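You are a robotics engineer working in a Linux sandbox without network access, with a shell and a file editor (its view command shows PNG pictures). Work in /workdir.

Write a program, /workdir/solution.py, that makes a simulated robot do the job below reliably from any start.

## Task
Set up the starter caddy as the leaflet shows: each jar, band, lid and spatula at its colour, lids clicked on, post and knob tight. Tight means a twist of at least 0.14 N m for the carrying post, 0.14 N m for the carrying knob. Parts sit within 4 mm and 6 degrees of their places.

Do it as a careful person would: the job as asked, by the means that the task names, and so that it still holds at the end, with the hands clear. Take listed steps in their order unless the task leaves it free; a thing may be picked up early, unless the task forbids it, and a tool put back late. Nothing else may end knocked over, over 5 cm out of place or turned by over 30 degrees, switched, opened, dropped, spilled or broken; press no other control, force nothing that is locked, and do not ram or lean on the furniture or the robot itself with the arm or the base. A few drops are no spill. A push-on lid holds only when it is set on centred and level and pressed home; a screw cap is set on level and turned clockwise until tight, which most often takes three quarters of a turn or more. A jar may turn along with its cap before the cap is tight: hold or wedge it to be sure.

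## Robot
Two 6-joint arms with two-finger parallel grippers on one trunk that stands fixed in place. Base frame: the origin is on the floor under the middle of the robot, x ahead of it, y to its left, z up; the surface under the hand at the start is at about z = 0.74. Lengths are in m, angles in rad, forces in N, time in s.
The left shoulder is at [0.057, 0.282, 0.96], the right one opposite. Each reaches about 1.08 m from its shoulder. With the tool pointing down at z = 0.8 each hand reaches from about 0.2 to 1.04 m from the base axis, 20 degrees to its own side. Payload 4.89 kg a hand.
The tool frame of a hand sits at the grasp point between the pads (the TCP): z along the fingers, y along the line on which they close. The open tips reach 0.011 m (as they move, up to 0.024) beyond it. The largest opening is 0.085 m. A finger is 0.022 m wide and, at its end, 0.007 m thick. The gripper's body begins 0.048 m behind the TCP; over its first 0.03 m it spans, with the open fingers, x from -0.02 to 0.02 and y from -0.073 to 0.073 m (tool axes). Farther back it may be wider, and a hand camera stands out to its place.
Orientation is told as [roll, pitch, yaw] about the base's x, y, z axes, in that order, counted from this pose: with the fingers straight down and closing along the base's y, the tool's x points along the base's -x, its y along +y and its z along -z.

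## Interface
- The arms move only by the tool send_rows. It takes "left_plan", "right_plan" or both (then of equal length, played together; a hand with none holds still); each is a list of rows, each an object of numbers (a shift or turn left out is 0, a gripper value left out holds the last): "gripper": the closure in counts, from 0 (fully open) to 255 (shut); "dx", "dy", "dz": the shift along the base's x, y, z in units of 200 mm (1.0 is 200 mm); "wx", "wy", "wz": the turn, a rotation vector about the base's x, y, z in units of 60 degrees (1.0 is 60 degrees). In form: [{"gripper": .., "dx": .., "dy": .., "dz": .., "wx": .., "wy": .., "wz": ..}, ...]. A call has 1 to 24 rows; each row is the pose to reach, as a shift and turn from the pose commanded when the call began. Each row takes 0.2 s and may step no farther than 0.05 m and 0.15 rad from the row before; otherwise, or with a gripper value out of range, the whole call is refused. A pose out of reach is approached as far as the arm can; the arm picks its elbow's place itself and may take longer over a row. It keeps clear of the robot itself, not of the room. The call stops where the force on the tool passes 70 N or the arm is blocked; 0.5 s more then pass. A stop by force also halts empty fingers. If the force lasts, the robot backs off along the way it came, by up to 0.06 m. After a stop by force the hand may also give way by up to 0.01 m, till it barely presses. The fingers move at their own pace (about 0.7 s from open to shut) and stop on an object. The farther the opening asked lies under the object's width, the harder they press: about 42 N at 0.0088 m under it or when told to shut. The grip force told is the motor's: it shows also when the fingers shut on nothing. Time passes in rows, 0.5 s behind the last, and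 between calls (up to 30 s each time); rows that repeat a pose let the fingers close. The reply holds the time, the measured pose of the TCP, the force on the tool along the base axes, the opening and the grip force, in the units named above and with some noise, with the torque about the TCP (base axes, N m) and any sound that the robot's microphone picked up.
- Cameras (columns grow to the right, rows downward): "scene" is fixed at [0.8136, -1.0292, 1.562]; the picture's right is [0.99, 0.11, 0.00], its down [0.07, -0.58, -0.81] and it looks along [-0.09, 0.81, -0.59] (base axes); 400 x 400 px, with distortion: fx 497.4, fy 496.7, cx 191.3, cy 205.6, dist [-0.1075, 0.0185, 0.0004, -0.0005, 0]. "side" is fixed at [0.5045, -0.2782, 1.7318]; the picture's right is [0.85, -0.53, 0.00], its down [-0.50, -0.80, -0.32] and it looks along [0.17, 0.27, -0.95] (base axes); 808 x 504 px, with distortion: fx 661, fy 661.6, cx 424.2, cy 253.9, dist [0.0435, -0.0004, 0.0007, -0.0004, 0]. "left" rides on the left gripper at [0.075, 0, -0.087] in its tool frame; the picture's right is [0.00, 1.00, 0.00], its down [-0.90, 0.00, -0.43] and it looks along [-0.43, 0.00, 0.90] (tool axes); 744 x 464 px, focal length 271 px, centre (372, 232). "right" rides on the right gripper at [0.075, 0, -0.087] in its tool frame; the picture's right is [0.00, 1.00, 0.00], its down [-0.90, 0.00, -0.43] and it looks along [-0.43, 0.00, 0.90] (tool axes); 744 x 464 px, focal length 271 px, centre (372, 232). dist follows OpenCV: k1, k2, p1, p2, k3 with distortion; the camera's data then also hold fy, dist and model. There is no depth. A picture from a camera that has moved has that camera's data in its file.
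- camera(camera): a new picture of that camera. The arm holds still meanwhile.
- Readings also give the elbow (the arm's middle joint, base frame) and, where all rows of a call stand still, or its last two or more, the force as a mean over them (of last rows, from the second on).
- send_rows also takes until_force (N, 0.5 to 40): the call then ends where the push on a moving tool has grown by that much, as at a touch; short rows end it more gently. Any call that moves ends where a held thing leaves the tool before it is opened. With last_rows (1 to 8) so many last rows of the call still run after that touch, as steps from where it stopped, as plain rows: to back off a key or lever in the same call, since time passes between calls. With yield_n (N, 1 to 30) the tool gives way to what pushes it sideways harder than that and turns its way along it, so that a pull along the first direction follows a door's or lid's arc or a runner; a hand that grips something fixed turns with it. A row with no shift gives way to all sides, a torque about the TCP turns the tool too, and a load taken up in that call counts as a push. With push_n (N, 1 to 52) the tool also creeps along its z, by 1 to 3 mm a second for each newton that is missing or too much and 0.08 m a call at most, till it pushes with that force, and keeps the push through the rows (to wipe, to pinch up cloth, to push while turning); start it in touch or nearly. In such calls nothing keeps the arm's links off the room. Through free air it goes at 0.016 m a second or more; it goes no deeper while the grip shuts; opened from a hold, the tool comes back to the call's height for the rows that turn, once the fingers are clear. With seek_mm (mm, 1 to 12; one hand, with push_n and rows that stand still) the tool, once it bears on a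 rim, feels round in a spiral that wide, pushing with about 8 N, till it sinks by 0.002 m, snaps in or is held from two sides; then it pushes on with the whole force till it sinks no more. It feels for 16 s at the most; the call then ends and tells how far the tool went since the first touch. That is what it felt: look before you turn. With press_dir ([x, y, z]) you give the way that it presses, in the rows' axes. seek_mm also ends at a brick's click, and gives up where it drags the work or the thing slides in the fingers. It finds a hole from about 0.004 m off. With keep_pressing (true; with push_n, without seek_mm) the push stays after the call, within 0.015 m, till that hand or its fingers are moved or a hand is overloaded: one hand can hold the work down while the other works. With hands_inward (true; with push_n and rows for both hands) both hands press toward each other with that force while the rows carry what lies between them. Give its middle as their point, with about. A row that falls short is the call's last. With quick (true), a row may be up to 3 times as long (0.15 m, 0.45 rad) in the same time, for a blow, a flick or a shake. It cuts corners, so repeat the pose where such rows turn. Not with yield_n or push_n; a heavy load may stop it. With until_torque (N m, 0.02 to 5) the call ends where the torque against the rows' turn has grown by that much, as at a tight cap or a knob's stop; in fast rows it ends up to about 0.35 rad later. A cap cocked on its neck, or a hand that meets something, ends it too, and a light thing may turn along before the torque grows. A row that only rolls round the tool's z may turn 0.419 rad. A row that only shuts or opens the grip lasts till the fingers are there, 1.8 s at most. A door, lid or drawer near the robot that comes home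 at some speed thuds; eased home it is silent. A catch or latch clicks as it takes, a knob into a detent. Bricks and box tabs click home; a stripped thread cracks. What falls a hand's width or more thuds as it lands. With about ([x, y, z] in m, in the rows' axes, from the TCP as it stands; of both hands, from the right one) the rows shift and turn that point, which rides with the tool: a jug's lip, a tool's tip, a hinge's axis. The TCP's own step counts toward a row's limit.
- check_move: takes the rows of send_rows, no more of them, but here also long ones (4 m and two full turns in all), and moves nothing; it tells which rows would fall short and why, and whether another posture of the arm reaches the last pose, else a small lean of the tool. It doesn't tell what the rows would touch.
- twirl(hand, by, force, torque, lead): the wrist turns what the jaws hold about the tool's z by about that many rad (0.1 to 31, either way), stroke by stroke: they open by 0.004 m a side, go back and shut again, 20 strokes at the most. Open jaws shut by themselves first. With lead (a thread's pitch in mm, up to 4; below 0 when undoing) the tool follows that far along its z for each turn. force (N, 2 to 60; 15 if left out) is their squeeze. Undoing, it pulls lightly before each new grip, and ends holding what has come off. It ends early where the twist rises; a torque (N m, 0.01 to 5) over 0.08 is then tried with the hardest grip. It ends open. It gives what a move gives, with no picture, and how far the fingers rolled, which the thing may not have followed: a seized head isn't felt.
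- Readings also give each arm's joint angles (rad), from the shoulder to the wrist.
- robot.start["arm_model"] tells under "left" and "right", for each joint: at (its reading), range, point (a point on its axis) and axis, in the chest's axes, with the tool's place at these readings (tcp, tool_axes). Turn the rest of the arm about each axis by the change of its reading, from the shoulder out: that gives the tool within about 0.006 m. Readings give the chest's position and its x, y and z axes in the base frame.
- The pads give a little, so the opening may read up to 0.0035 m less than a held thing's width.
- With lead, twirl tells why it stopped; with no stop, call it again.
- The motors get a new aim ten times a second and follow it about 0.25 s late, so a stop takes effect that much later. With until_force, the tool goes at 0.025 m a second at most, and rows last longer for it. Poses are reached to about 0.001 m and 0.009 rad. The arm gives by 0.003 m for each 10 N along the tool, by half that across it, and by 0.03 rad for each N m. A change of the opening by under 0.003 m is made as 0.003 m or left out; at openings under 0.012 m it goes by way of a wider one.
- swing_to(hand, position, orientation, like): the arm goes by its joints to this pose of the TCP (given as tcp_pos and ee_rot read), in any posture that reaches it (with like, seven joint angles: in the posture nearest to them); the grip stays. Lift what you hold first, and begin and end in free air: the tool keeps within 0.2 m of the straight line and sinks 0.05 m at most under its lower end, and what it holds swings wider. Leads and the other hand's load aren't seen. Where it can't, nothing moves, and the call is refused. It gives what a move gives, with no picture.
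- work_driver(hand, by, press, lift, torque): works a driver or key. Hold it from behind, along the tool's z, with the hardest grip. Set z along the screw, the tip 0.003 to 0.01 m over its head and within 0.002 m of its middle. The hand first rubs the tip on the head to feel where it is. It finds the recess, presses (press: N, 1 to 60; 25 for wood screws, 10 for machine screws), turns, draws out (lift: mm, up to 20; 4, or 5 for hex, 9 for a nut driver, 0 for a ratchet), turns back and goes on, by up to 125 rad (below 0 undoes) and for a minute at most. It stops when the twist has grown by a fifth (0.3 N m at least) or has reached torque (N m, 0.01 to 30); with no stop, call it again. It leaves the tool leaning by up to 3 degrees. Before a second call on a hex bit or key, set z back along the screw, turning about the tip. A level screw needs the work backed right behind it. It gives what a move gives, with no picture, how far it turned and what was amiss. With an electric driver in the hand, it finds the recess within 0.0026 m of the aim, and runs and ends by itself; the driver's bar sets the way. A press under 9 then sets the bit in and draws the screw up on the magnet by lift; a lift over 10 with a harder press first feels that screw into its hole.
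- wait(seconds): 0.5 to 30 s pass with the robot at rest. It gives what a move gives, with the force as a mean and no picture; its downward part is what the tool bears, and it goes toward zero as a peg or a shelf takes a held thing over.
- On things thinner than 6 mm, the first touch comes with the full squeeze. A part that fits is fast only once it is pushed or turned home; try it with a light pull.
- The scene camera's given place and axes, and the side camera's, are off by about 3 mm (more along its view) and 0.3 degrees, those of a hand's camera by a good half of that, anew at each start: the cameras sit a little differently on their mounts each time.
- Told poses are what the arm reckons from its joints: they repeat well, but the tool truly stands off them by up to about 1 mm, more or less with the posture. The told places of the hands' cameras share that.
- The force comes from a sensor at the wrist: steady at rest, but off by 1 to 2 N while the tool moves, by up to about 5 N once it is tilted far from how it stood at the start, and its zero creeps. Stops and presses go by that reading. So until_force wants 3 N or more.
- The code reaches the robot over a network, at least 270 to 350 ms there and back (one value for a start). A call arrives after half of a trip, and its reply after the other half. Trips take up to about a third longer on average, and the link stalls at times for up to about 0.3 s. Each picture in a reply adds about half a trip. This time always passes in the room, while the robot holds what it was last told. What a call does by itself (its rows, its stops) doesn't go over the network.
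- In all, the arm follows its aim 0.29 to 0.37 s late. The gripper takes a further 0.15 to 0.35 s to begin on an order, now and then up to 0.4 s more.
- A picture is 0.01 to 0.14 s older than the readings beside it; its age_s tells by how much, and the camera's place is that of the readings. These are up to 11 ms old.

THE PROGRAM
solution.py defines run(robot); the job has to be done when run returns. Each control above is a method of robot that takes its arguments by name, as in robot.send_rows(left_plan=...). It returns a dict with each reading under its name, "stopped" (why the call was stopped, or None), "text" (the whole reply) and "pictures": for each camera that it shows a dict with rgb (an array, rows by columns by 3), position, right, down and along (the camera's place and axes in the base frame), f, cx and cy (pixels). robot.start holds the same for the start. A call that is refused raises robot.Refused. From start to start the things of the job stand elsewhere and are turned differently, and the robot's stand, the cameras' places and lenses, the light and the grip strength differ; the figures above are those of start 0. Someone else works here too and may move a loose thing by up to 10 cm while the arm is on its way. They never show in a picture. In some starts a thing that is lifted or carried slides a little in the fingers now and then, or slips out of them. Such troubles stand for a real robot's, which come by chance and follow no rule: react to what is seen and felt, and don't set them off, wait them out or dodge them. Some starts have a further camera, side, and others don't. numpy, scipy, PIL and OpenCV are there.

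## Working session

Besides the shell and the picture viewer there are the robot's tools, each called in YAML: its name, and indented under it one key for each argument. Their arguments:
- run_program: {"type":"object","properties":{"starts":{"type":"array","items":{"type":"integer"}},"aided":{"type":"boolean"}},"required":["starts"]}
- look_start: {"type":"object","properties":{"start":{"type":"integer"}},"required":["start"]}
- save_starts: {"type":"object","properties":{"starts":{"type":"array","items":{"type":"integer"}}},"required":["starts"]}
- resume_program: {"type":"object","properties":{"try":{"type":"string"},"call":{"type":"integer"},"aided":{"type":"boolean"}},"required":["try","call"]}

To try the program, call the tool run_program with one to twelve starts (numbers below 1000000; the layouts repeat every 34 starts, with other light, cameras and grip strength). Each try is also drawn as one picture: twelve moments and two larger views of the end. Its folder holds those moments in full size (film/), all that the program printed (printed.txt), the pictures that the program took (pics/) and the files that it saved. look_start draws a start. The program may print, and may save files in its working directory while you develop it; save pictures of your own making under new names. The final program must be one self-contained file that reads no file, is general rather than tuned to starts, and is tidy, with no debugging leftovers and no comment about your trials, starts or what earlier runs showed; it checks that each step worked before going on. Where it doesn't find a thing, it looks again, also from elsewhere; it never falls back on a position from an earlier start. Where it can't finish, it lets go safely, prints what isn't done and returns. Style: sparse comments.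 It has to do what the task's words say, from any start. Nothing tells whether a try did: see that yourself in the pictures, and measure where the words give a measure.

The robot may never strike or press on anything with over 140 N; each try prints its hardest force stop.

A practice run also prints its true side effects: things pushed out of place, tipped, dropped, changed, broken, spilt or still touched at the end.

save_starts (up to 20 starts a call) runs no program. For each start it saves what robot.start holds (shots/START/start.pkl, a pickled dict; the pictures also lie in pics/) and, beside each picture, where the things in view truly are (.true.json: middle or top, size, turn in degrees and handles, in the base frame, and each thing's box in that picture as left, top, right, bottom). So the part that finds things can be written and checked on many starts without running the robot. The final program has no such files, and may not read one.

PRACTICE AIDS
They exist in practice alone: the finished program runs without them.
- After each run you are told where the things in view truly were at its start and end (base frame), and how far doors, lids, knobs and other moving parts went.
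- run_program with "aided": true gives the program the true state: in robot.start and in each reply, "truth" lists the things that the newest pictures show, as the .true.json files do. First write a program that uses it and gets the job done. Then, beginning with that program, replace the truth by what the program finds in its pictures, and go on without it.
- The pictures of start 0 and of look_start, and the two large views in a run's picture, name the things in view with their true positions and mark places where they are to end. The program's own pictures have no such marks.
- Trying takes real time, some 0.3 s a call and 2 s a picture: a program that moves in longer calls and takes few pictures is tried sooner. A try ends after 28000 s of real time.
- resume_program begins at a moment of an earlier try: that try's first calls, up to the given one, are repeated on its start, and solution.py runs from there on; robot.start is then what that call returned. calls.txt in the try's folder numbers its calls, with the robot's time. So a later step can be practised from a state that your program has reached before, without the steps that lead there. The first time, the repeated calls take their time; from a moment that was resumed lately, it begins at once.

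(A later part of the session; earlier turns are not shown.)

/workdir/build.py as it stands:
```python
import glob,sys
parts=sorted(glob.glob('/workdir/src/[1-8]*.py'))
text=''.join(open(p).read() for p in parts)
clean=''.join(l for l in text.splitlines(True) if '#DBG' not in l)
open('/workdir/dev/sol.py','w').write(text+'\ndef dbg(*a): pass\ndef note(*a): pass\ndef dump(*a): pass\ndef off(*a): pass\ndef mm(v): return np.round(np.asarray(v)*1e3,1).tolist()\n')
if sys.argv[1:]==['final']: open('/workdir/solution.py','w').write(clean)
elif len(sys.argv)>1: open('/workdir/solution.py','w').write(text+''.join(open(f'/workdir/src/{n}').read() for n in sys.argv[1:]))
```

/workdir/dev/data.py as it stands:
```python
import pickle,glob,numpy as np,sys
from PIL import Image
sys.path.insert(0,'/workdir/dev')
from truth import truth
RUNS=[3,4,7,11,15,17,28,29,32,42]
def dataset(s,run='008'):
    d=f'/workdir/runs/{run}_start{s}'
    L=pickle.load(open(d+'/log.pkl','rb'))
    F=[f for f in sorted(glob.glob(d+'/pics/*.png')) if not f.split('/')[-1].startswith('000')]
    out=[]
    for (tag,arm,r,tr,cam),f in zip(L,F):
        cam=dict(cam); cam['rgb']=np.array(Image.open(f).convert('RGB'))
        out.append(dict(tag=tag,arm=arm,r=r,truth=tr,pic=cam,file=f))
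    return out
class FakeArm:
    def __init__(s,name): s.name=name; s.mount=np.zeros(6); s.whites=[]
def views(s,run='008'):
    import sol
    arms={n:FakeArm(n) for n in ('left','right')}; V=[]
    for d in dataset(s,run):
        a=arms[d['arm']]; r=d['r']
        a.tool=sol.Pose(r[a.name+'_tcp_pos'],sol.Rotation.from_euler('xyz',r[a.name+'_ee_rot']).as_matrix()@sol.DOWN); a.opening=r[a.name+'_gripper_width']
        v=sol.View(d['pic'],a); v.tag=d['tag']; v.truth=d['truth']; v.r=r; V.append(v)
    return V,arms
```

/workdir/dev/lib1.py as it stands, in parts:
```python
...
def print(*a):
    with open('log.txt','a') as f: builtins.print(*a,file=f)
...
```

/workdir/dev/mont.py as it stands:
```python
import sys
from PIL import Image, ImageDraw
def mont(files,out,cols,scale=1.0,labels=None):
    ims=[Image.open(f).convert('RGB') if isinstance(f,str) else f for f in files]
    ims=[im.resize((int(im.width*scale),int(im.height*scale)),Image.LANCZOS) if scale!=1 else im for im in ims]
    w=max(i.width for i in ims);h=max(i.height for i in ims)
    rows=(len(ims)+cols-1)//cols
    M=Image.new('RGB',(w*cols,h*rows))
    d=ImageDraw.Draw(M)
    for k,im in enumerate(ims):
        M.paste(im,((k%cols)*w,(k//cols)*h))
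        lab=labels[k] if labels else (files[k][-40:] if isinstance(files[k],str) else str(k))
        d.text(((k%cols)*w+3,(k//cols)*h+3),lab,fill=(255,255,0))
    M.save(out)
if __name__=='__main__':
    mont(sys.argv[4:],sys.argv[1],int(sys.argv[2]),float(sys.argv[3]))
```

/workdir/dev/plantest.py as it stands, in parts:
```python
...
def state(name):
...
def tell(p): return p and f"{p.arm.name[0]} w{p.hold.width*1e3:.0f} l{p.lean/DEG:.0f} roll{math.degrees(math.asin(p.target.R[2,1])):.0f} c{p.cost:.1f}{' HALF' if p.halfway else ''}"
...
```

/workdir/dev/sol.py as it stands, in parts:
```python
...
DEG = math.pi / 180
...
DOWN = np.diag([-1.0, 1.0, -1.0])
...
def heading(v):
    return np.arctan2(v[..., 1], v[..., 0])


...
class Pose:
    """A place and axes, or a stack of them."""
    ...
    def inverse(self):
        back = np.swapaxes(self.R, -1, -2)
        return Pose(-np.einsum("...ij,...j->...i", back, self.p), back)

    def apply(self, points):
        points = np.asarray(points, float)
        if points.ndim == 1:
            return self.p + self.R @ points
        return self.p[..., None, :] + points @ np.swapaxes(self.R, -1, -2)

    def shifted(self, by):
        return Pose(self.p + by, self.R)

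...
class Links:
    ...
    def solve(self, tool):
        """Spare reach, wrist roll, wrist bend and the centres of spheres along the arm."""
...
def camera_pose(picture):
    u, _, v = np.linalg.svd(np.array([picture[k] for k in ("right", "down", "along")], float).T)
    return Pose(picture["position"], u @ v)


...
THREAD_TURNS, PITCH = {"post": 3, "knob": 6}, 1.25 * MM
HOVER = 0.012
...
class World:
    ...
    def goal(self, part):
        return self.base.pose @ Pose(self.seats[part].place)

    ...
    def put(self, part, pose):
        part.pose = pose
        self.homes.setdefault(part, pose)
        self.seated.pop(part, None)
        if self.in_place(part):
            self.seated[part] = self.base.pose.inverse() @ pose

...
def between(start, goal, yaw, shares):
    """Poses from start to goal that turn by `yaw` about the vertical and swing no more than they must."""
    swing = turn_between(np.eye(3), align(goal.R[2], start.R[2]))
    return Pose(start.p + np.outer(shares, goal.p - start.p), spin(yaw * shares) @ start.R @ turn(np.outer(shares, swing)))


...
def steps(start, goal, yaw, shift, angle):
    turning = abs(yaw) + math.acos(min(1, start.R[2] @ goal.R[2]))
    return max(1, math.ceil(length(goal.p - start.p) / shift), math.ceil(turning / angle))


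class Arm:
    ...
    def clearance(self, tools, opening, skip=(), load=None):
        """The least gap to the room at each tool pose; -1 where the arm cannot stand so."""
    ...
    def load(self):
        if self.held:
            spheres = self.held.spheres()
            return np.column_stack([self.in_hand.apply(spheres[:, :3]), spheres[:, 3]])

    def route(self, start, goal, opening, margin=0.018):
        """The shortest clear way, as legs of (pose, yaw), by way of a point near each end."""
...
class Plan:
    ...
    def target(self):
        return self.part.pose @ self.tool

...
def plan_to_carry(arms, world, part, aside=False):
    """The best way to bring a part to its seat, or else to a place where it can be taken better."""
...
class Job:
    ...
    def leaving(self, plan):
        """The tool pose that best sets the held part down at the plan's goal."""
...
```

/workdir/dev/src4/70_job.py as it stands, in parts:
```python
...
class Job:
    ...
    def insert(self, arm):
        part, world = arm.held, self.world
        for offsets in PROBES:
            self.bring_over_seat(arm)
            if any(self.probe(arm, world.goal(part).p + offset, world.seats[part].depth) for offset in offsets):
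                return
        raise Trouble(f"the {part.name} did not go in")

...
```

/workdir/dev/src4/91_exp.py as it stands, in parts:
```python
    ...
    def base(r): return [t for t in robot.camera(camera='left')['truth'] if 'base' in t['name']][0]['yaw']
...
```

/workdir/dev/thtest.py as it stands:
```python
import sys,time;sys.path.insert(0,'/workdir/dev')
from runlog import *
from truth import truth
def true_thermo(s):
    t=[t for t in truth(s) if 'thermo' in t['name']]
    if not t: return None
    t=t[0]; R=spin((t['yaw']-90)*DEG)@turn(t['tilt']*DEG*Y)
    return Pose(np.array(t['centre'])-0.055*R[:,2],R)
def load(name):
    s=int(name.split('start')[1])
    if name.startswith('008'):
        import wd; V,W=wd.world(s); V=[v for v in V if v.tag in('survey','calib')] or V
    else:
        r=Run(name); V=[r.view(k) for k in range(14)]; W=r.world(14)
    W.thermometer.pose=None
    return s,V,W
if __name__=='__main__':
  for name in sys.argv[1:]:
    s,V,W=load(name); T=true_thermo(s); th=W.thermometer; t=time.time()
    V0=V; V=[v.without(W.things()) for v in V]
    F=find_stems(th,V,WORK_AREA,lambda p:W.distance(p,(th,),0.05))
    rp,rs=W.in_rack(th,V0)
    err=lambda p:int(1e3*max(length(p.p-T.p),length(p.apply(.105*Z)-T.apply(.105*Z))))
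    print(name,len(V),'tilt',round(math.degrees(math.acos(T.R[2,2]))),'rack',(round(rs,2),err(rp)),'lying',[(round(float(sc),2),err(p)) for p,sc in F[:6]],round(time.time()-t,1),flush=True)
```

```bash
cd /workdir && cat dev/runlog.py dev/sumlog.py && head -c 1500 runs/019_start53/calls.txt && ls shots | head -50
```

```text
import sys,glob,pickle;sys.path.insert(0,'/workdir/dev')
from PIL import Image
from sol import *
from show import *
from data import FakeArm
class Run:
    def __init__(s,name):
        s.d=glob.glob(f'/workdir/runs/{name}')[0]
        s.L=pickle.load(open(s.d+'/log.pkl','rb'))
        s.F=[f for f in sorted(glob.glob(s.d+'/pics/*.png'),key=lambda f:int(f.split('/')[-1].split('_')[0])) if not f.split('/')[-1].startswith('000')]
        s.F=s.F[-len(s.L):]
        s.arms={n:FakeArm(n) for n in ('left','right')}
        s.mounts={n:[x for x in s.L if x['arm']==n][-1]['mount'] for n in s.arms if any(x['arm']==n for x in s.L)}
        for k in range(min(6,len(s.L))): s.view(k)
    def recalibrate(s):
        W=s.world(14)
        for n,a in s.arms.items():
            V=[s.view(k) for k in s.find('calib') if s.L[k]['arm']==n]
            calibrate(a,W.base.outlines,W.base.pose,V); s.mounts[n]=a.mount
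        return s
    def find(s,text): return [k for k,e in enumerate(s.L) if text in e['tag']]
    def rgb(s,k): return np.array(Image.open(s.F[k]).convert('RGB'))
    def view(s,k):
        e=s.L[k]; a=s.arms[e['arm']]; a.tool=Pose(*e['tool']); a.opening=e['opening']
        a.mount=s.mounts[e['arm']]
        v=View(dict(e['cam'],rgb=s.rgb(k)),a); v.tag=e['tag']; v.e=e
        return v
    def world(s,k):
        D=s.L[k]['world']; W=World()
        for p in [W.base,W.rack]+W.parts:
            if p.name in D['parts']: p.pose=Pose(*D['parts'][p.name])
            if p.name in D['seated'] and p.pose: W.seated[p]=W.base.pose.inverse()@p.pose
        for q in D['scenery']: W.scenery.append(make_leaflet()); W.scenery[-1].pose=Pose(*q)
        for p,R,sol_ in D.get('boxes',()): W.scenery.append(Part('box',None,sol_,[])); W.scenery[-1].pose=Pose(p,R)
        W.named={p.name:p for p in [W.base,W.rack]+W.parts}
        return W
    def sheet(s,ks,out='/tmp/a.png',cols=3,box=(122,30,622,380),scale=1):
        ims=[]
        for k in ks:
            im=Image.fromarray(s.rgb(k)).crop(box); im=im.resize((int(im.width*scale),int(im.height*scale)),Image.LANCZOS)
            ImageDraw.Draw(im).text((3,3),f"{k} {s.L[k]['tag']}",fill=(255,0,255)); ims.append(im)
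        mont(ims,out,cols)
if __name__=='__main__':
    r=Run(sys.argv[1]); r.sheet([k for t in sys.argv[2:] for k in ([int(t)] if t.isdigit() else r.find(t))])
import sys,glob,re
for d in [d for p in sys.argv[1:] for d in sorted(glob.glob('/workdir/runs/'+p))]:
    try: T=open(d+'/log.txt').read().splitlines()
    except Exception: print(d,'no log'); continue
    print('==',d.split('/')[-1],'|',open(d+'/printed.txt').read().strip()[-300:].replace('\n',' / '),T[-1])
    cur='';n=0;out=[]
    for l in T:
        if re.match(r'^(\w+ )?\w+ t \d+',l): cur=l;n=0; 
        if 'HALFWAY' in l or 'blocked' in l or l.startswith(('TROUBLE','Traceback','guess thermometer x')) or 'Error' in l or 'SKIPPED' in l or 'missing' in l or (l.startswith('    !') and 'snap' not in l and 'click' not in l): out.append('   '+l[:170])
        if l.startswith('  probe') and ' 4 ' in l:
            n+=1
            if n in(2,6,12): out.append(f'   {n} probes: {cur[:60]}')
        if l.startswith('  confirm thermometer') or l.startswith('  prop'): out.append(l[:170])
    print('\n'.join(out))
1 3.3 s send_rows
2 6.2 s send_rows
3 6.5 s camera
4 9.8 s send_rows
5 10.1 s camera
6 13.4 s send_rows
7 13.7 s camera
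8 18.4 s send_rows
9 22.0 s send_rows
10 22.4 s camera
11 25.8 s send_rows
12 26.2 s camera
13 29.2 s send_rows
14 29.6 s camera
15 36.0 s send_rows
16 36.4 s camera
17 40.4 s send_rows
18 40.7 s camera
19 44.8 s send_rows
20 45.1 s camera
21 49.1 s send_rows
22 49.5 s camera
23 55.7 s send_rows
24 61.5 s send_rows
25 61.9 s camera
26 65.9 s send_rows
27 66.3 s camera
28 70.3 s send_rows
29 70.7 s camera
30 74.8 s send_rows
31 75.1 s camera
32 92.4 s send_rows
33 92.7 s camera
34 95.7 s send_rows
35 96.1 s camera
36 99.6 s send_rows
37 99.9 s camera
38 106.0 s send_rows
39 106.3 s camera
40 109.7 s send_rows
41 110.1 s camera
42 121.2 s send_rows
43 126.0 s send_rows
44 126.4 s camera
45 128.8 s send_rows
46 129.2 s camera
47 131.6 s send_rows
48 135.6 s send_rows
49 137.1 s send_rows
50 138.5 s send_rows
51 139.9 s send_rows
52 141.7 s send_rows
53 143.9 s send_rows
54 144.2 s camera
55 146.4 s send_rows
56 150.6 s send_rows
57 150.9 s camera
58 152.7 s send_rows
59 154.1 s send_rows
60 155.5 s send_rows
61 156.9 s send_rows
62 158.3 s send_rows
63 162.1 s send_rows
64 163.8 s send_rows
65 165.4 s send_rows
66 167.6 s send_rows
67 168.0 s camera
68 170.7 s send_rows
69 171.0 s camera
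70 175.3 s send_rows
71 240.1 s twirl
72 245.3 s send_rows
73 246.9 s send_rows
74 252.7 s send_rows
75 254.3 s send_rows
76 257.9 s send_rows
77 259.9 s send_rows
78 264.4 s s0
1
10
11
12
13
14
15
16
17
18
19
2
20
21
22
23
24
25
26
27
28
29
3
30
31
32
33
4
5
6
7
8
9
```

```bash
cd /workdir && ls runs/019_start53/film | head -20; ls runs/019_start53/pics | sed -n '225,275p' | tr '\n' ' '; ls shots/19/pics; cat shots/19/pics/*scene.true.json | head -c 600; grep -n "" runs/019_start53/calls.txt | awk '$2>1360 && $2<1600' | tr '\n' ';' | cut -c1-3000
```

```text
00_0s.png
01_144s.png
02_611s.png
03_1581s.png
04_2404s.png
05_3643s.png
06_5236s.png
07_6443s.png
08_7921s.png
09_10243s.png
10_12585s.png
11_15377s.png
1178_right.json 1178_right.png 1181_right.json 1181_right.png 1183_right.json 1183_right.png 1185_right.json 1185_right.png 1187_right.json 1187_right.png 1189_right.json 1189_right.png 1191_right.json 1191_right.png 1193_right.json 1193_right.png 1195_right.json 1195_right.png 1197_right.json 1197_right.png 1199_right.json 1199_right.png 1204_right.json 1204_right.png 1206_right.json 1206_right.png 1208_right.json 1208_right.png 1210_right.json 1210_right.png 1212_right.json 1212_right.png 1214_right.json 1214_right.png 1217_right.json 1217_right.png 1219_right.json 1219_right.png 1221_right.json 1221_right.png 1223_right.json 1223_right.png 1225_right.json 1225_right.png 1227_right.json 1227_right.png 1229_right.json 1229_right.png 1231_right.json 1231_right.png 1233_right.json 000_left.json
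000_left.png
000_left.true.json
000_right.json
000_right.png
000_right.true.json
000_scene.json
000_scene.png
000_scene.true.json
000_side.json
000_side.png
000_side.true.json
{"time_s": 0.0, "things": [{"name": "caddy base", "centre": [0.634, -0.024, 0.76], "size": [0.24, 0.176, 0.04], "yaw": -41.0, "tilt": 0, "foot_top_z": [0.74, 0.78], "box": [137, 177, 234, 252]}, {"name": "rye starter jar", "centre": [0.459, -0.105, 0.779], "size": [0.053, 0.053, 0.078], "yaw": -108.0, "tilt": 0, "foot_top_z": [0.74, 0.818], "box": [216, 229, 239, 264]}, {"name": "level band", "centre": [0.703, -0.203, 0.746], "size": [0.058, 0.058, 0.012], "yaw": -42.0, "tilt": 0, "foot_top_z": [0.74, 0.752], "box": [232, 186, 251, 200]}, {"name": "jar spatula", "centre": [0.801, -0.279, 0.812552:552 1362.3 s send_rows;553:553 1363.9 s send_rows;554:554 1366.1 s send_rows;555:555 1366.5 s camera;556:556 1380.9 s send_rows;557:557 1381.2 s camera;558:558 1383.7 s send_rows;559:559 1384.0 s camera;560:560 1385.9 s send_rows;561:561 1389.9 s send_rows;562:562 1391.3 s send_rows;563:563 1392.7 s send_rows;564:564 1394.1 s send_rows;565:565 1395.5 s send_rows;566:566 1397.0 s send_rows;567:567 1398.8 s send_rows;568:568 1400.4 s send_rows;569:569 1400.7 s camera;570:570 1403.5 s send_rows;571:571 1407.1 s send_rows;572:572 1410.5 s send_rows;573:573 1413.6 s send_rows;574:574 1415.5 s send_rows;575:575 1418.6 s send_rows;576:576 1423.9 s send_rows;577:577 1426.9 s send_rows;578:578 1427.3 s camera;579:579 1429.0 s send_rows;580:580 1430.4 s send_rows;581:581 1431.8 s send_rows;582:582 1433.2 s send_rows;583:583 1434.7 s send_rows;584:584 1437.7 s send_rows;585:585 1439.3 s send_rows;586:586 1441.6 s send_rows;587:587 1444.7 s send_rows;588:588 1445.0 s camera;589:589 1449.2 s send_rows;590:590 1449.5 s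 camera;591:591 1453.2 s send_rows;592:592 1453.6 s camera;593:593 1459.6 s send_rows;594:594 1459.9 s camera;595:595 1464.0 s send_rows;596:596 1464.3 s camera;597:597 1483.5 s send_rows;598:598 1483.8 s camera;599:599 1486.2 s send_rows;600:600 1486.6 s camera;601:601 1489.1 s send_rows;602:602 1493.0 s send_rows;603:603 1494.4 s send_rows;604:604 1495.8 s send_rows;605:605 1497.2 s send_rows;606:606 1498.8 s send_rows;607:607 1500.4 s send_rows;608:608 1500.7 s camera;609:609 1504.8 s send_rows;610:610 1510.6 s send_rows;611:611 1513.3 s send_rows;612:612 1517.6 s send_rows;613:613 1522.5 s send_rows;614:614 1524.8 s send_rows;615:615 1525.3 s camera;616:616 1527.3 s send_rows;617:617 1528.7 s send_rows;618:618 1530.1 s send_rows;619:619 1531.5 s send_rows;620:620 1534.9 s send_rows;621:621 1536.5 s send_rows;622:622 1538.8 s send_rows;623:623 1542.0 s send_rows;624:624 1542.4 s camera;625:625 1546.8 s send_rows;626:626 1547.2 s camera;627:627 1551.0 s send_rows;628:628 1551.3 s camera;629:629 1558.5 s send_rows;630:630 1558.8 s camera;631:631 1562.8 s send_rows;632:632 1563.2 s camera;633:633 1580.5 s send_rows;634:634 1580.9 s camera;635:635 1583.3 s send_rows;636:636 1583.7 s camera;637:637 1585.6 s send_rows;638:638 1589.4 s send_rows;639:639 1590.8 s send_rows;640:640 1592.2 s send_rows;641:641 1593.6 s send_rows;642:642 1595.4 s send_rows;643:643 1597.6 s send_rows;644:644 1597.9 s camera;
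```

```bash
cd /workdir && python - <<'E'
import sys;sys.path.insert(0,'dev')
from PIL import Image, ImageDraw
from show import mont
import glob
ims=[]
F={int(f.split('/')[-1].split('_')[0]):f for f in glob.glob('runs/019_start53/pics/*.png')}
ks=sorted(k for k in F if 550<k<660)
print(ks)
for k in ks[:12]:
    im=Image.open(F[k]).convert('RGB').resize((496,309)); ImageDraw.Draw(im).text((3,3),str(k),fill=(255,0,255)); ims.append(im)
mont(ims,'/tmp/a.png',3)
E
```

```text
[552, 563, 567, 578, 582, 584, 589, 593, 602, 604, 606, 616, 626, 636, 638, 640, 642, 644, 646, 648, 657]
```

View /tmp/a.png

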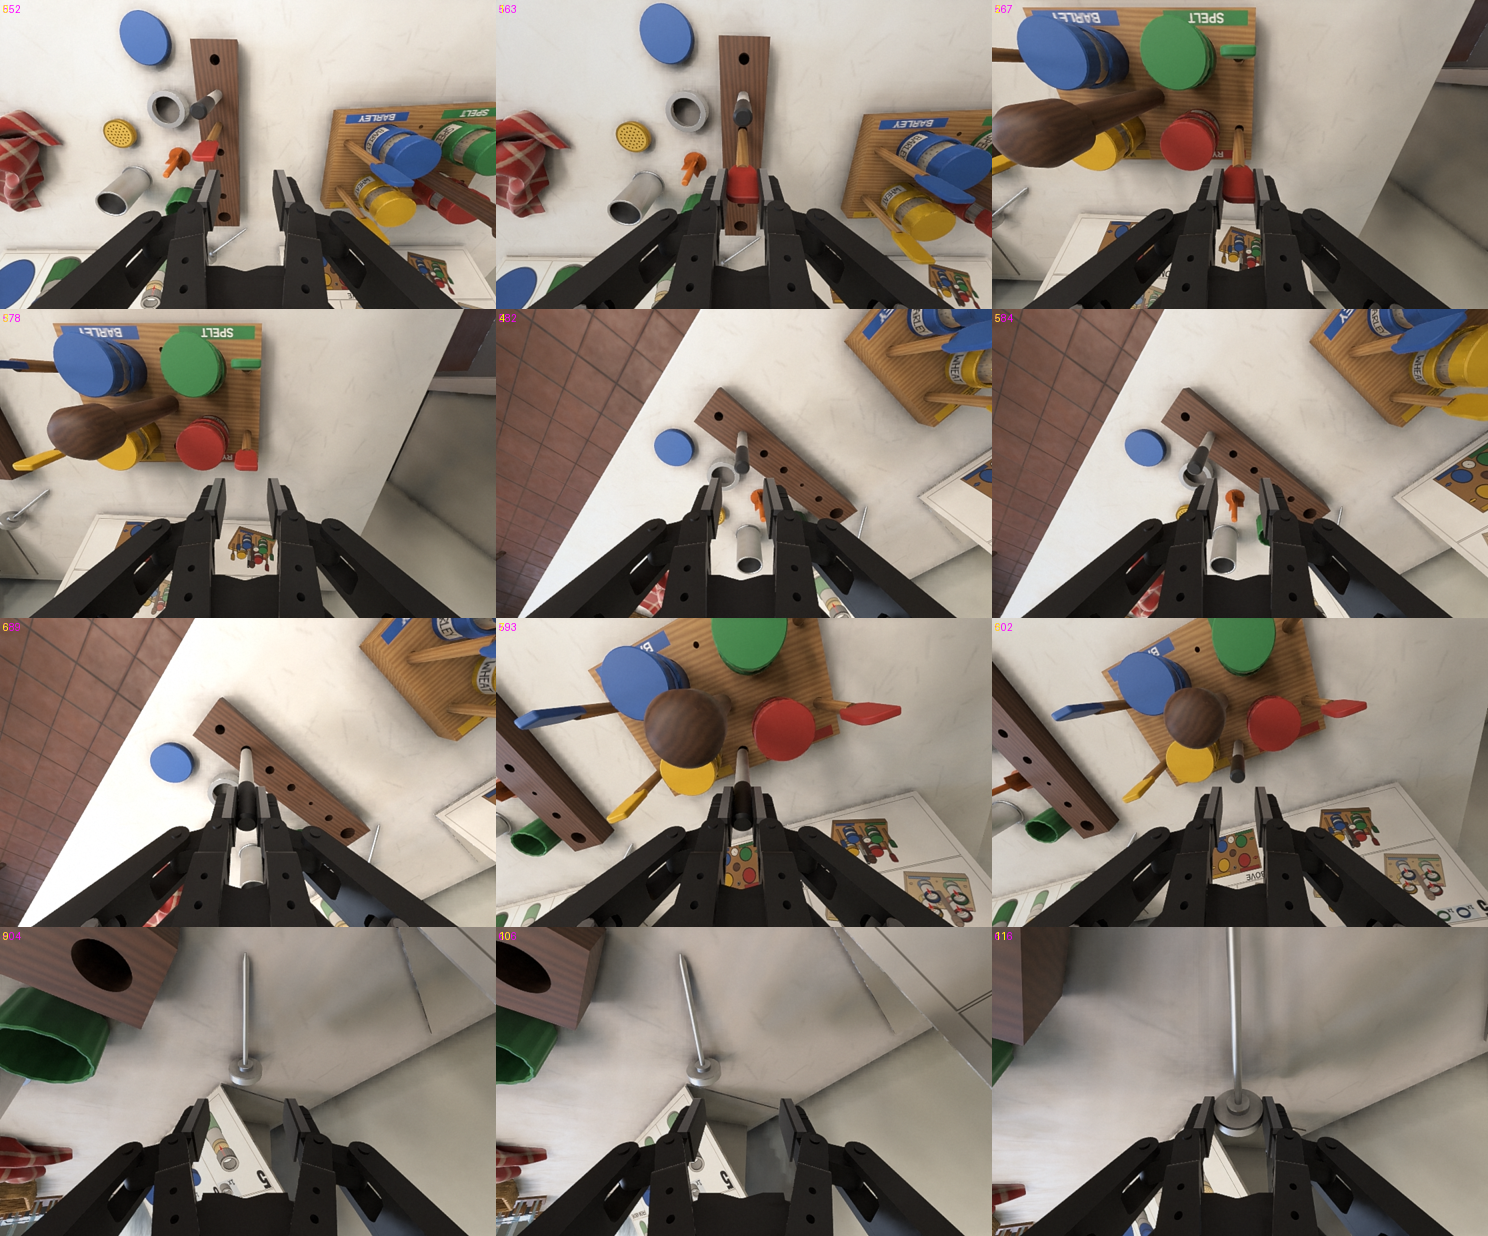

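View /workdir/runs/019_start53/film/03_1581s.png

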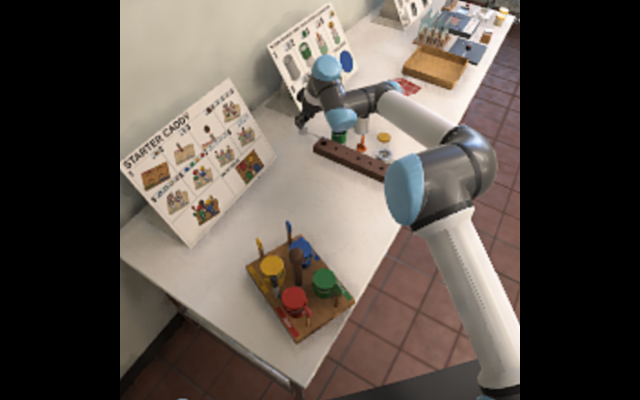

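```bash
cd /workdir && cat dev/plantest.py dev/resume.py; python - <<'E'
import json,glob
for k in (616,626,636,657):
    d=json.load(open(glob.glob(f'/workdir/runs/019_start53/pics/{k}_*.json')[0]))
    print(k,{a:(b if not isinstance(b,list) else [round(x,3) for x in b]) for a,b in d.items() if a in('position','along','right')})
E
```

```text
import sys,time;sys.path.insert(0,'/workdir/dev')
from thtest import *
class FakeRobot:
    start=pickle.load(open('/workdir/shots/0/start.pkl','rb'))
def state(name):
    s=int(name.split('start')[1]); W=World()
    D=pickle.load(open(f'/tmp/w/{s}.pkl' if name.startswith('008') else f'/workdir/runs/{name}/world.pkl','rb'))
    for p in [W.base,W.rack]+W.parts:
        if p.name in D['parts']: p.pose=Pose(*D['parts'][p.name])
    for q in D['scenery']: W.scenery.append(make_leaflet()); W.scenery[-1].pose=Pose(*q)
    if 'boxes' in D:
        for p,R,so in D['boxes']: W.scenery.append(Part('box',None,so,[])); W.scenery[-1].pose=Pose(p,R)
    else: W.fence_off(load(name)[1])
    T=true_thermo(s); W.thermometer.pose=T
    for p in W.parts: W.put(p,p.pose)
    FakeRobot.start.setdefault('text',''); FakeRobot.start.setdefault('stopped',None)
    return W,[Arm(FakeRobot,n,W) for n in ('left','right')]
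def tell(p): return p and f"{p.arm.name[0]} w{p.hold.width*1e3:.0f} l{p.lean/DEG:.0f} roll{math.degrees(math.asin(p.target.R[2,1])):.0f} c{p.cost:.1f}{' HALF' if p.halfway else ''}"
if __name__=='__main__':
  for name in sys.argv[2:]:
    W,arms=state(name); out=[]; t=time.time()
    for part in W.parts:
        if sys.argv[1]=='all' or part is W.thermometer:
            for _ in range(3):
                p=plan_to_carry(arms,W,part); out.append(f"{part.name.split()[-1][:3]}:{tell(p)}")
                if not p or not p.halfway: break
                W.put(part,p.goal)
        W.put(part,W.goal(part).shifted(-THREAD_TURNS.get(part.kind,0)*PITCH*Z))
    print(name,round(time.time()-t,1),' | '.join(out),flush=True)
"""python dev/resume.py RUN k : writes src/92_state.py with the world at picture k and prints the call number"""
import sys,pickle,glob,numpy as np
sys.path.insert(0,'/workdir/dev')
from runlog import *
r=Run(sys.argv[1]); k=int(sys.argv[2]); e=r.L[k]; D=dict(e['world'])
if 'boxes' not in D:
    W=r.world(k); W.fence_off([r.view(j) for j in range(14)]); D['boxes']=[(q.pose.p,q.pose.R,q.solids) for q in W.scenery if q.kind!='leaflet']
def plain(x):
    if isinstance(x,dict): return {a:plain(b) for a,b in x.items()}
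    if isinstance(x,(list,tuple)): return [plain(a) for a in x]
    if isinstance(x,(np.ndarray,np.generic)): return x.tolist()
    return x
homes=pickle.load(open(r.d+'/world.pkl','rb'))['parts']
S=plain(dict(D,homes=homes,mounts=r.mounts,whites={n:np.median(a.whites,0) for n,a in r.arms.items() if a.whites},held=e['held'],in_hand=e['in_hand'],arm=e['arm']))
open('/workdir/src/92_state.py','w').write(f'''

STATE = {S!r}
START = {plain({k:v for k,v in pickle.load(open('/workdir/shots/%d/start.pkl'%(int(r.d.split('start')[1])%34),'rb')).items() if k in ('arm_model','chest position')})!r}
def restore(robot):
    class Robot:
        def __getattr__(self, n): return getattr(robot, n)
    fake = Robot(); fake.start = dict(START, **robot.wait(seconds=0.5)); fake.start['pictures'] = {{n: robot.camera(camera=n)['pictures'][n] for n in ('left', 'right')}}
    job = Job(fake); W = job.world; W.named = {{p.name: p for p in [W.base, W.rack] + W.parts}}
    for n, q in STATE['homes'].items():
        if n not in ('base', 'rack'): W.homes[W.named[n]] = Pose(*q)
    for n, q in STATE['parts'].items(): W.named[n].pose = Pose(*q)
    for n in STATE['seated']: W.put(W.named[n], W.named[n].pose); job.fast.add(W.named[n])
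    for q in STATE['scenery']: W.scenery.append(make_leaflet()); W.scenery[-1].pose = Pose(*q)
    for p, R, so in STATE['boxes']: W.scenery.append(Part('box', None, so, [])); W.scenery[-1].pose = Pose(p, R)
    for arm in job.arms:
        arm.mount = np.array(STATE['mounts'][arm.name]); arm.whites = [np.array(STATE['whites'].get(arm.name, (190, 190, 190)))] * 5
        if STATE['held'] and arm.name == STATE['arm']: arm.held, arm.in_hand, arm.held_width = W.named[STATE['held']], Pose(*STATE['in_hand']), arm.opening
    return job
''')
calls=[l.split()[0] for l in open(r.d+'/calls.txt') if 'camera' in l]
print('call',calls[k+len(calls)-len(r.L)],e['tag'])
616 {'position': [0.927, -0.094, 0.825], 'right': [0.08, 0.981, 0.175], 'along': [0.813, 0.038, -0.581]}
626 {'position': [0.925, -0.097, 0.822], 'right': [0.085, 0.972, 0.219], 'along': [0.824, 0.055, -0.564]}
636 {'position': [0.833, 0.045, 0.966], 'right': [0.636, 0.771, 0.002], 'along': [0.636, -0.523, -0.567]}
657 {'position': [0.945, -0.176, 0.835], 'right': [-0.729, 0.661, -0.176], 'along': [0.596, 0.487, -0.638]}
```

```bash
cd /workdir && python build.py && cat > /tmp/t53.py <<'E'
import sys;sys.path.insert(0,'/workdir/dev')
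from plantest import *
np.set_printoptions(precision=3,suppress=True)
W,arms=state('019_start53')
for p in W.parts[:-1]: W.put(p,W.goal(p).shifted(-THREAD_TURNS.get(p.kind,0)*PITCH*Z))
print('base',W.base.pose.p,'rack',W.rack.pose.p,heading(W.rack.pose.R[:,0])/DEG,'th',W.thermometer.pose.p,W.thermometer.pose.R[:,2])
for q in W.scenery: print(q.kind,q.pose.p,heading(q.pose.R[:,0])/DEG,q.solids)
L,R=arms; L.aim=L.rest; R.aim=Pose(W.goal(W.pen).p+0.2*Z,DOWN)
plan=plan_to_carry(arms,W,W.thermometer); print(tell(plan),plan.goal.p,plan.goal.R[:,2],plan.target.p,plan.target.R[:,2])
a=plan.arm; part=W.thermometer
a.aim=a.tool=plan.target.shifted(0.012*Z); a.held=part; a.in_hand=plan.tool.inverse(); part.pose=a.tool@a.in_hand; a.opening=0.036
job=Job.__new__(Job); job.world=W; job.arms=arms
over=job.leaving(plan).shifted(HOVER*Z); print('over',over.p,over.R[:,2])
legs=a.route(a.aim,over,0.036); s=a.aim
for pose,yaw in legs:
    n=steps(s,pose,yaw,0.025,0.11); P=between(s,pose,yaw,np.arange(1,n+1)/n); sp,ro,be,li=a.links.solve(P); c=a.clearance(P,0.036,(part,),a.load())
    print('leg',pose.p,yaw/DEG,n)
    for k in range(0,n,3): print('  ',P.p[k],P.R[k][:,2],'spare',round(sp[k],3),'roll',round(ro[k]/DEG),'bend',round(be[k]/DEG),'clear',round(c[k],3))
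    s=pose
E
python /tmp/t53.py
```

```text
base [ 0.634 -0.025  0.74 ] rack [ 0.834 -0.247  0.74 ] -44.58872569454686 th [ 0.939 -0.082  0.741] [ 0.98  -0.12   0.156]
leaflet [0.826 0.206 0.871] -44.35724718864954 [((0.21, 0.1515), -0.17, 0)]
leaflet [ 1.26  -0.213  0.871] -48.25790044159011 [((0.21, 0.1515), -0.17, 0)]
box [1.496 0.425 0.74 ] -44.58872569454686 [((1.5, 0.5), 0, 1.5)]
box [ 0.909 -0.399  0.74 ] -44.58872569454686 [((0.1, np.float64(0.1445779170609564)), 0, 0.07)]
box [ 0.965 -0.222  0.74 ] 0.0 [(0.026, 0, 0.04)]
r w36 l112 roll10 c6.9 HALF [0.345 0.079 0.741] [0.912 0.378 0.162] [ 1.033 -0.097  0.773] [ 0.536  0.096 -0.839]
over [0.432 0.117 0.786] [ 0.514  0.136 -0.847]
leg [ 0.948 -0.012  0.875] 0.0 7
   [ 1.021 -0.085  0.798] [ 0.536  0.096 -0.839] spare 0.023 roll 20 bend 1 clear 0.03
   [ 0.985 -0.048  0.837] [ 0.536  0.096 -0.839] spare 0.043 roll 22 bend 3 clear 0.03
   [ 0.948 -0.012  0.875] [ 0.536  0.096 -0.839] spare 0.059 roll 25 bend 4 clear 0.03
leg [0.635 0.201 0.876] 27.19515540765102 16
   [0.929 0.001 0.875] [ 0.532  0.099 -0.841] spare 0.069 roll 24 bend 5 clear 0.03
   [0.87  0.041 0.876] [ 0.523  0.106 -0.846] spare 0.1 roll 22 bend 6 clear 0.03
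   [0.811 0.081 0.876] [ 0.516  0.113 -0.849] spare 0.125 roll 20 bend 8 clear 0.03
   [0.753 0.121 0.876] [ 0.513  0.12  -0.85 ] spare 0.146 roll 18 bend 10 clear 0.03
   [0.694 0.161 0.876] [ 0.512  0.127 -0.85 ] spare 0.162 roll 17 bend 12 clear 0.03
   [0.635 0.201 0.876] [ 0.514  0.136 -0.847] spare 0.172 roll 15 bend 14 clear 0.03
leg [0.432 0.117 0.786] 0.0 10
   [0.615 0.193 0.867] [ 0.514  0.136 -0.847] spare 0.192 roll 16 bend 14 clear 0.03
   [0.554 0.167 0.84 ] [ 0.514  0.136 -0.847] spare 0.251 roll 18 bend 15 clear 0.03
   [0.493 0.142 0.813] [ 0.514  0.136 -0.847] spare 0.308 roll 20 bend 16 clear 0.03
   [0.432 0.117 0.786] [ 0.514  0.136 -0.847] spare 0.361 roll 23 bend 18 clear 0.03
```

```bash
cd /workdir && rm /tmp/a.png; python - <<'E'
import sys;sys.path.insert(0,'dev')
from PIL import Image, ImageDraw
from show import mont
import glob
ims=[]
F={int(f.split('/')[-1].split('_')[0]):f for f in glob.glob('runs/019_start53/pics/*.png')}
ks=sorted(k for k in F if 620<k<730)
print(ks)
for k in [ks[i] for i in (0,1,2,3,4,9,10,11,12,13,18,19)]:
    im=Image.open(F[k]).convert('RGB').resize((496,309)); ImageDraw.Draw(im).text((30,3),str(k),fill=(255,0,255)); ims.append(im)
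mont(ims,'/tmp/a.png',3)
E
```

```text
[626, 636, 638, 640, 642, 644, 646, 648, 657, 664, 673, 675, 677, 679, 681, 684, 686, 694, 698, 706, 712, 714, 716, 718, 721, 723, 725, 728]
```

View /tmp/a.png

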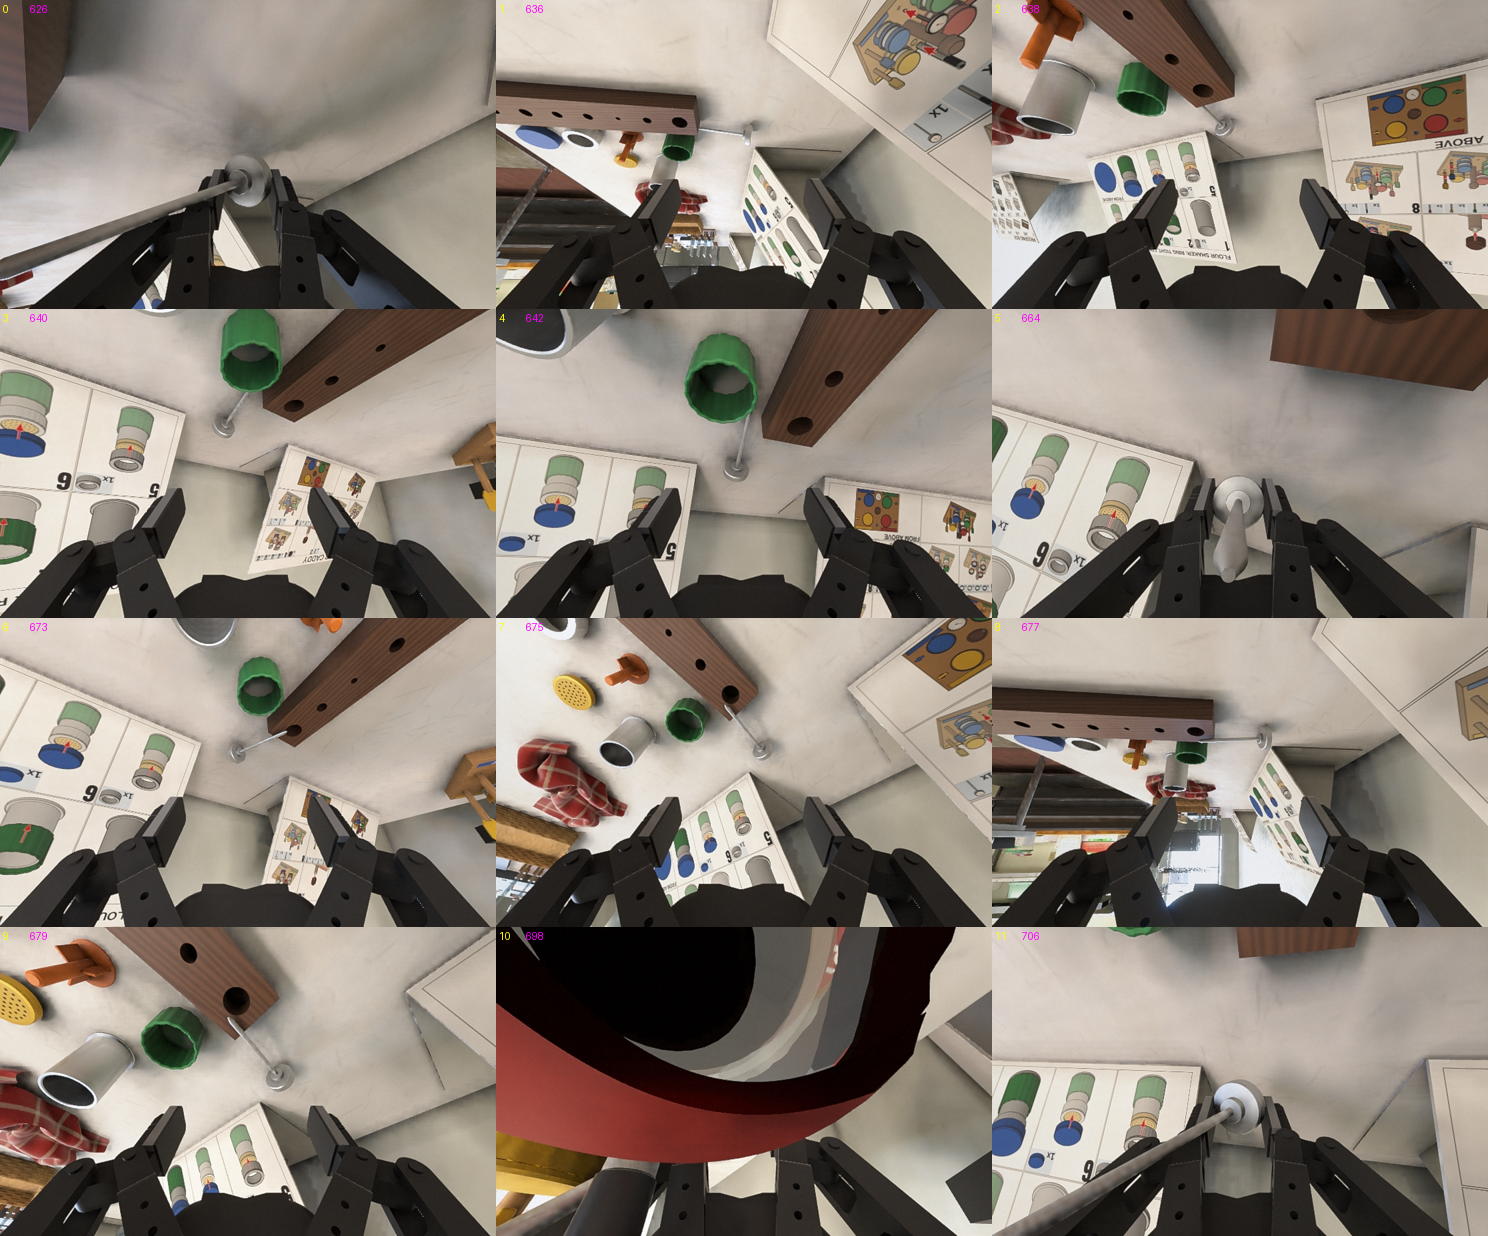

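```bash
cd /workdir && cat dev/show.py | head -40; cat src/20_view.py
```

```text
import numpy as np,cv2
from PIL import Image,ImageDraw
from mont import mont
def crop(v,part,pose=None,half=None,size=290,marks=True,reach=3):
    import sol
    pose=pose or part.pose
    c=v.project(pose.apply([0,0,part.height/2]))
    P=np.vstack([v.project(o.edges(pose,v.pose.p)[0][0]) for o in part.outlines])
    c=(P.min(0)+P.max(0))/2
    half=half or max(15,(P.max(0)-P.min(0)).max()/2+8); k=size/(2*half)
    M=np.array([[k,0,size/2-k*c[0]],[0,k,size/2-k*c[1]]])
    im=Image.fromarray(cv2.warpAffine(v.rgb,M,(size,size),flags=cv2.INTER_CUBIC)); d=ImageDraw.Draw(im)
    for o in part.outlines:
        p,n,w=o.edges(pose,v.pose.p)
        for q in v.project(p[0][w[0]>0.3]):
            u=M@[*q,1]; d.ellipse([u[0]-1,u[1]-1,u[0]+1,u[1]+1],fill=(0,255,255))
    if marks:
        for q in sol.Marks(part.outlines,pose,v,reach).pixels:
            u=M@[*q,1]; d.point([(u[0],u[1]),(u[0]+1,u[1]),(u[0],u[1]+1),(u[0]+1,u[1]+1)],fill=(255,0,255))
    return im
def best_views(V,pose,n,h=0.0):
    ok=[v for v in V if v.open_at(v.project(pose.p+[0,0,h]))]
    return sorted(ok,key=lambda v:np.linalg.norm(v.pose.p-pose.p))[:n]
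def top(P,size=(290,370),lines=()):
    im=np.full((size[1],size[0],3),255,np.uint8); k=size[0]/1.1
    f=lambda p:(int((p[0]-.3)*k),int((.7-p[1])*k))
    for p in P:
        c=cv2.applyColorMap(np.uint8([[np.clip((p[2]-.74)/.28,0,1)*255]]),cv2.COLORMAP_JET)[0,0][::-1]
        cv2.circle(im,f(p),1,[int(x) for x in c],-1)
    for L in lines: cv2.polylines(im,[np.array([f(p) for p in L],np.int32)],True,(0,0,0))
    return Image.fromarray(im)


# ---------------------------------------------------------------- pictures

def camera_pose(picture):
    u, _, v = np.linalg.svd(np.array([picture[k] for k in ("right", "down", "along")], float).T)
    return Pose(picture["position"], u @ v)


class View:
    """One picture of a hand camera, with soft masks for the colours of the kit."""

    def __init__(self, picture, arm):
        self.arm, self.tool, self.opening, self.told = arm, arm.tool, arm.opening, camera_pose(picture)
        self.f, self.centre = picture["f"], vec(picture["cx"], picture["cy"]) - 0.5
        self.rgb = picture["rgb"]
        self.size = np.array(self.rgb.shape[1::-1])
        self.free = np.ones(self.rgb.shape[:2], np.uint8)
        self._blank_fingers()
        image = cv2.GaussianBlur(self.rgb.astype(np.float32), (0, 0), 0.6) + 4
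        white = self._white(image)
        self.masks = self._masks(image / white)
        self.linear = cv2.GaussianBlur(((self.rgb.astype(np.float32) + 10) / (white + 6)) ** 2.3, (0, 0), 0.6)

    @property
    def pose(self):
        return self.told.nudged(self.arm.mount)

    def _blank_fingers(self):
        fingers = finger_spheres(self.opening)
        groups = [fingers[side::2][a:b] for side in (0, 1) for a, b in ((0, 12), (12, 20), (20, 28), (28, 36))]
        for group in groups + [PALM]:
            corners = group[:, None, :3] + np.vstack([np.eye(3), -np.eye(3)]) * group[:, None, 3:] * 1.25
            self.blank(self.pose.inverse().apply(self.tool.apply(corners.reshape(-1, 3))))
        self.free = cv2.erode(self.free, np.ones((5, 5), np.uint8), borderValue=0)

    def without(self, things):
        """The same picture with these things blanked out."""
        view = copy.copy(self)
        view.free = self.free.copy()
        for thing in things:
            for corners in thing.corners(3 * MM):
                local = self.pose.inverse().apply(thing.pose.apply(corners))
                if local[:, 2].max() > 0.02:
                    view.blank(local)
        return view

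    def blank(self, local):
        if local[:, 2].min() < 0.01:
            front, behind = local[local[:, 2] >= 0.01, None], local[local[:, 2] < 0.01]
            cuts = front + (behind - front) * ((0.01 - front[..., 2:]) / (behind - front)[..., 2:])
            local = np.vstack([front[:, 0], cuts.reshape(-1, 3)])
        pixels = self.centre + self.f * local[:, :2] / local[:, 2:]
        cv2.fillConvexPoly(self.free, cv2.convexHull(np.round(pixels).astype(np.int32)), 0)

    def _white(self, image):
        pixels = image[::5, ::5][self.free[::5, ::5] > 0]
        plain = pixels[(np.ptp(pixels, axis=1) < 0.3 * pixels.max(1)) & (pixels.max(1) < 255)]
        if len(plain) > 500:
            light = plain.sum(1)
            self.arm.whites.append(np.median(plain[light >= np.percentile(light, 60)], 0))
        return np.median(self.arm.whites or [(190, 190, 190)], 0).astype(np.float32)

    @staticmethod
    def _masks(image):
        r, g, b = np.log(image).transpose(2, 0, 1)
        x, y = (r - g) / 2 ** 0.5, (r + g - 2 * b) / 6 ** 0.5
        hue, vivid, light = np.degrees(np.arctan2(y, x)) % 360, np.hypot(x, y), image.max(2)

        def near(middle, inner, outer):
            return ramp(np.abs(hue - middle), outer, inner)

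        masks = {"red": near(32, 10, 16) * ramp(vivid, 0.42, 0.58),
                 "yellow": near(83, 8, 12) * ramp(vivid, 0.48, 0.68),
                 "green": near(165, 22, 35) * ramp(vivid, 0.17, 0.3),
                 "blue": near(245, 14, 24) * ramp(vivid, 0.25, 0.42),
                 "wood": near(65, 6, 11) * ramp(vivid, 0.2, 0.32) * ramp(vivid, 0.85, 0.68) * ramp(light, 0.3, 0.5),
                 "brown": near(44, 22, 34) * ramp(vivid, 0.05, 0.11) * ramp(vivid, 0.8, 0.65) * ramp(light, 0.8, 0.62),
                 "dough": near(72, 14, 24) * ramp(vivid, 0.03, 0.08) * ramp(vivid, 0.5, 0.38) * ramp(light, 0.4, 0.55),
                 "plain": ramp(vivid, 0.24, 0.14) * ramp(light, 0.35, 0.55),
                 "dark": ramp(light, 0.55, 0.38)}
        grey = ramp(vivid, 0.3, 0.2) * ramp(light, 0.2, 0.3)
        fine = cv2.GaussianBlur(np.abs(cv2.GaussianBlur(g, (0, 0), 0.7) - cv2.GaussianBlur(g, (0, 0), 2.0)), (0, 0), 1.2)
        masks["metal"] = ramp(fine, 0.006, 0.022) * grey * ramp(cv2.blur(masks["plain"], (13, 13)), 0.55, 0.8)
        masks["bare"] = masks["plain"] * ramp(fine, 0.035, 0.01)
        return {name: (mask * 255).astype(np.uint8) for name, mask in masks.items()}

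    def project(self, points, pose=None):
        pose = pose or self.pose
        local = (points - pose.p) @ pose.R
        return self.centre + self.f * local[..., :2] / np.maximum(local[..., 2:], 1e-4)

    def rays(self, pixels):
        flat = (pixels - self.centre) / self.f
        return unit(np.concatenate([flat, np.ones_like(flat[..., :1])], -1)) @ self.pose.R.T

    def on_level(self, pixels, height):
        rays, eye = self.rays(pixels), self.pose.p
        return eye + rays * ((height - eye[2]) / np.minimum(rays[..., 2:], -1e-3))

    def cells(self, pixels):
        index = np.clip(pixels + 0.5, 0, self.size - 1).astype(np.int32)
        return index[..., 1], index[..., 0]

    def mask_at(self, name, pixels):
        return self.masks[name][self.cells(pixels)] / np.float32(255)

    def open_at(self, pixels):
        return self.free[self.cells(pixels)] > 0

    def sample(self, pixels):
        pixels = pixels.astype(np.float32)
        return cv2.remap(self.linear, pixels[..., 0], pixels[..., 1], cv2.INTER_CUBIC, borderMode=cv2.BORDER_REPLICATE)
```

```bash
cd /workdir && rm /tmp/a.png; python - <<'E'
import sys;sys.path.insert(0,'dev')
from plantest import *
from PIL import Image, ImageDraw
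from show import mont
import glob,json
W,arms=state('019_start53')
ims=[]
F={int(f.split('/')[-1].split('_')[0]):f for f in glob.glob('runs/019_start53/pics/*.png')}
for k in (602,640,644,646,648,673,681,684,712):
    d=json.load(open(F[k].replace('png','json'))); cam=camera_pose(d)
    im=Image.open(F[k]).convert('RGB'); dr=ImageDraw.Draw(im)
    def pr(p):
        l=(p-cam.p)@cam.R; return tuple(np.array([d['cx'],d['cy']])+d['f']*l[:2]/max(l[2],1e-3))
    C=[W.base.pose.apply((0.12*a,0.088*b,0.028)) for a,b in ((1,1),(1,-1),(-1,-1),(-1,1),(1,1))]
    dr.line([pr(c) for c in C],fill=(0,255,255),width=2); dr.line([pr(W.base.pose.p),pr(W.base.pose.p+0.19*Z)],fill=(0,255,255),width=2)
    im=im.resize((496,309)); ImageDraw.Draw(im).text((30,3),str(k),fill=(255,0,255)); ims.append(im)
mont(ims,'/tmp/a.png',3)
E
```

```text
(no output)
```

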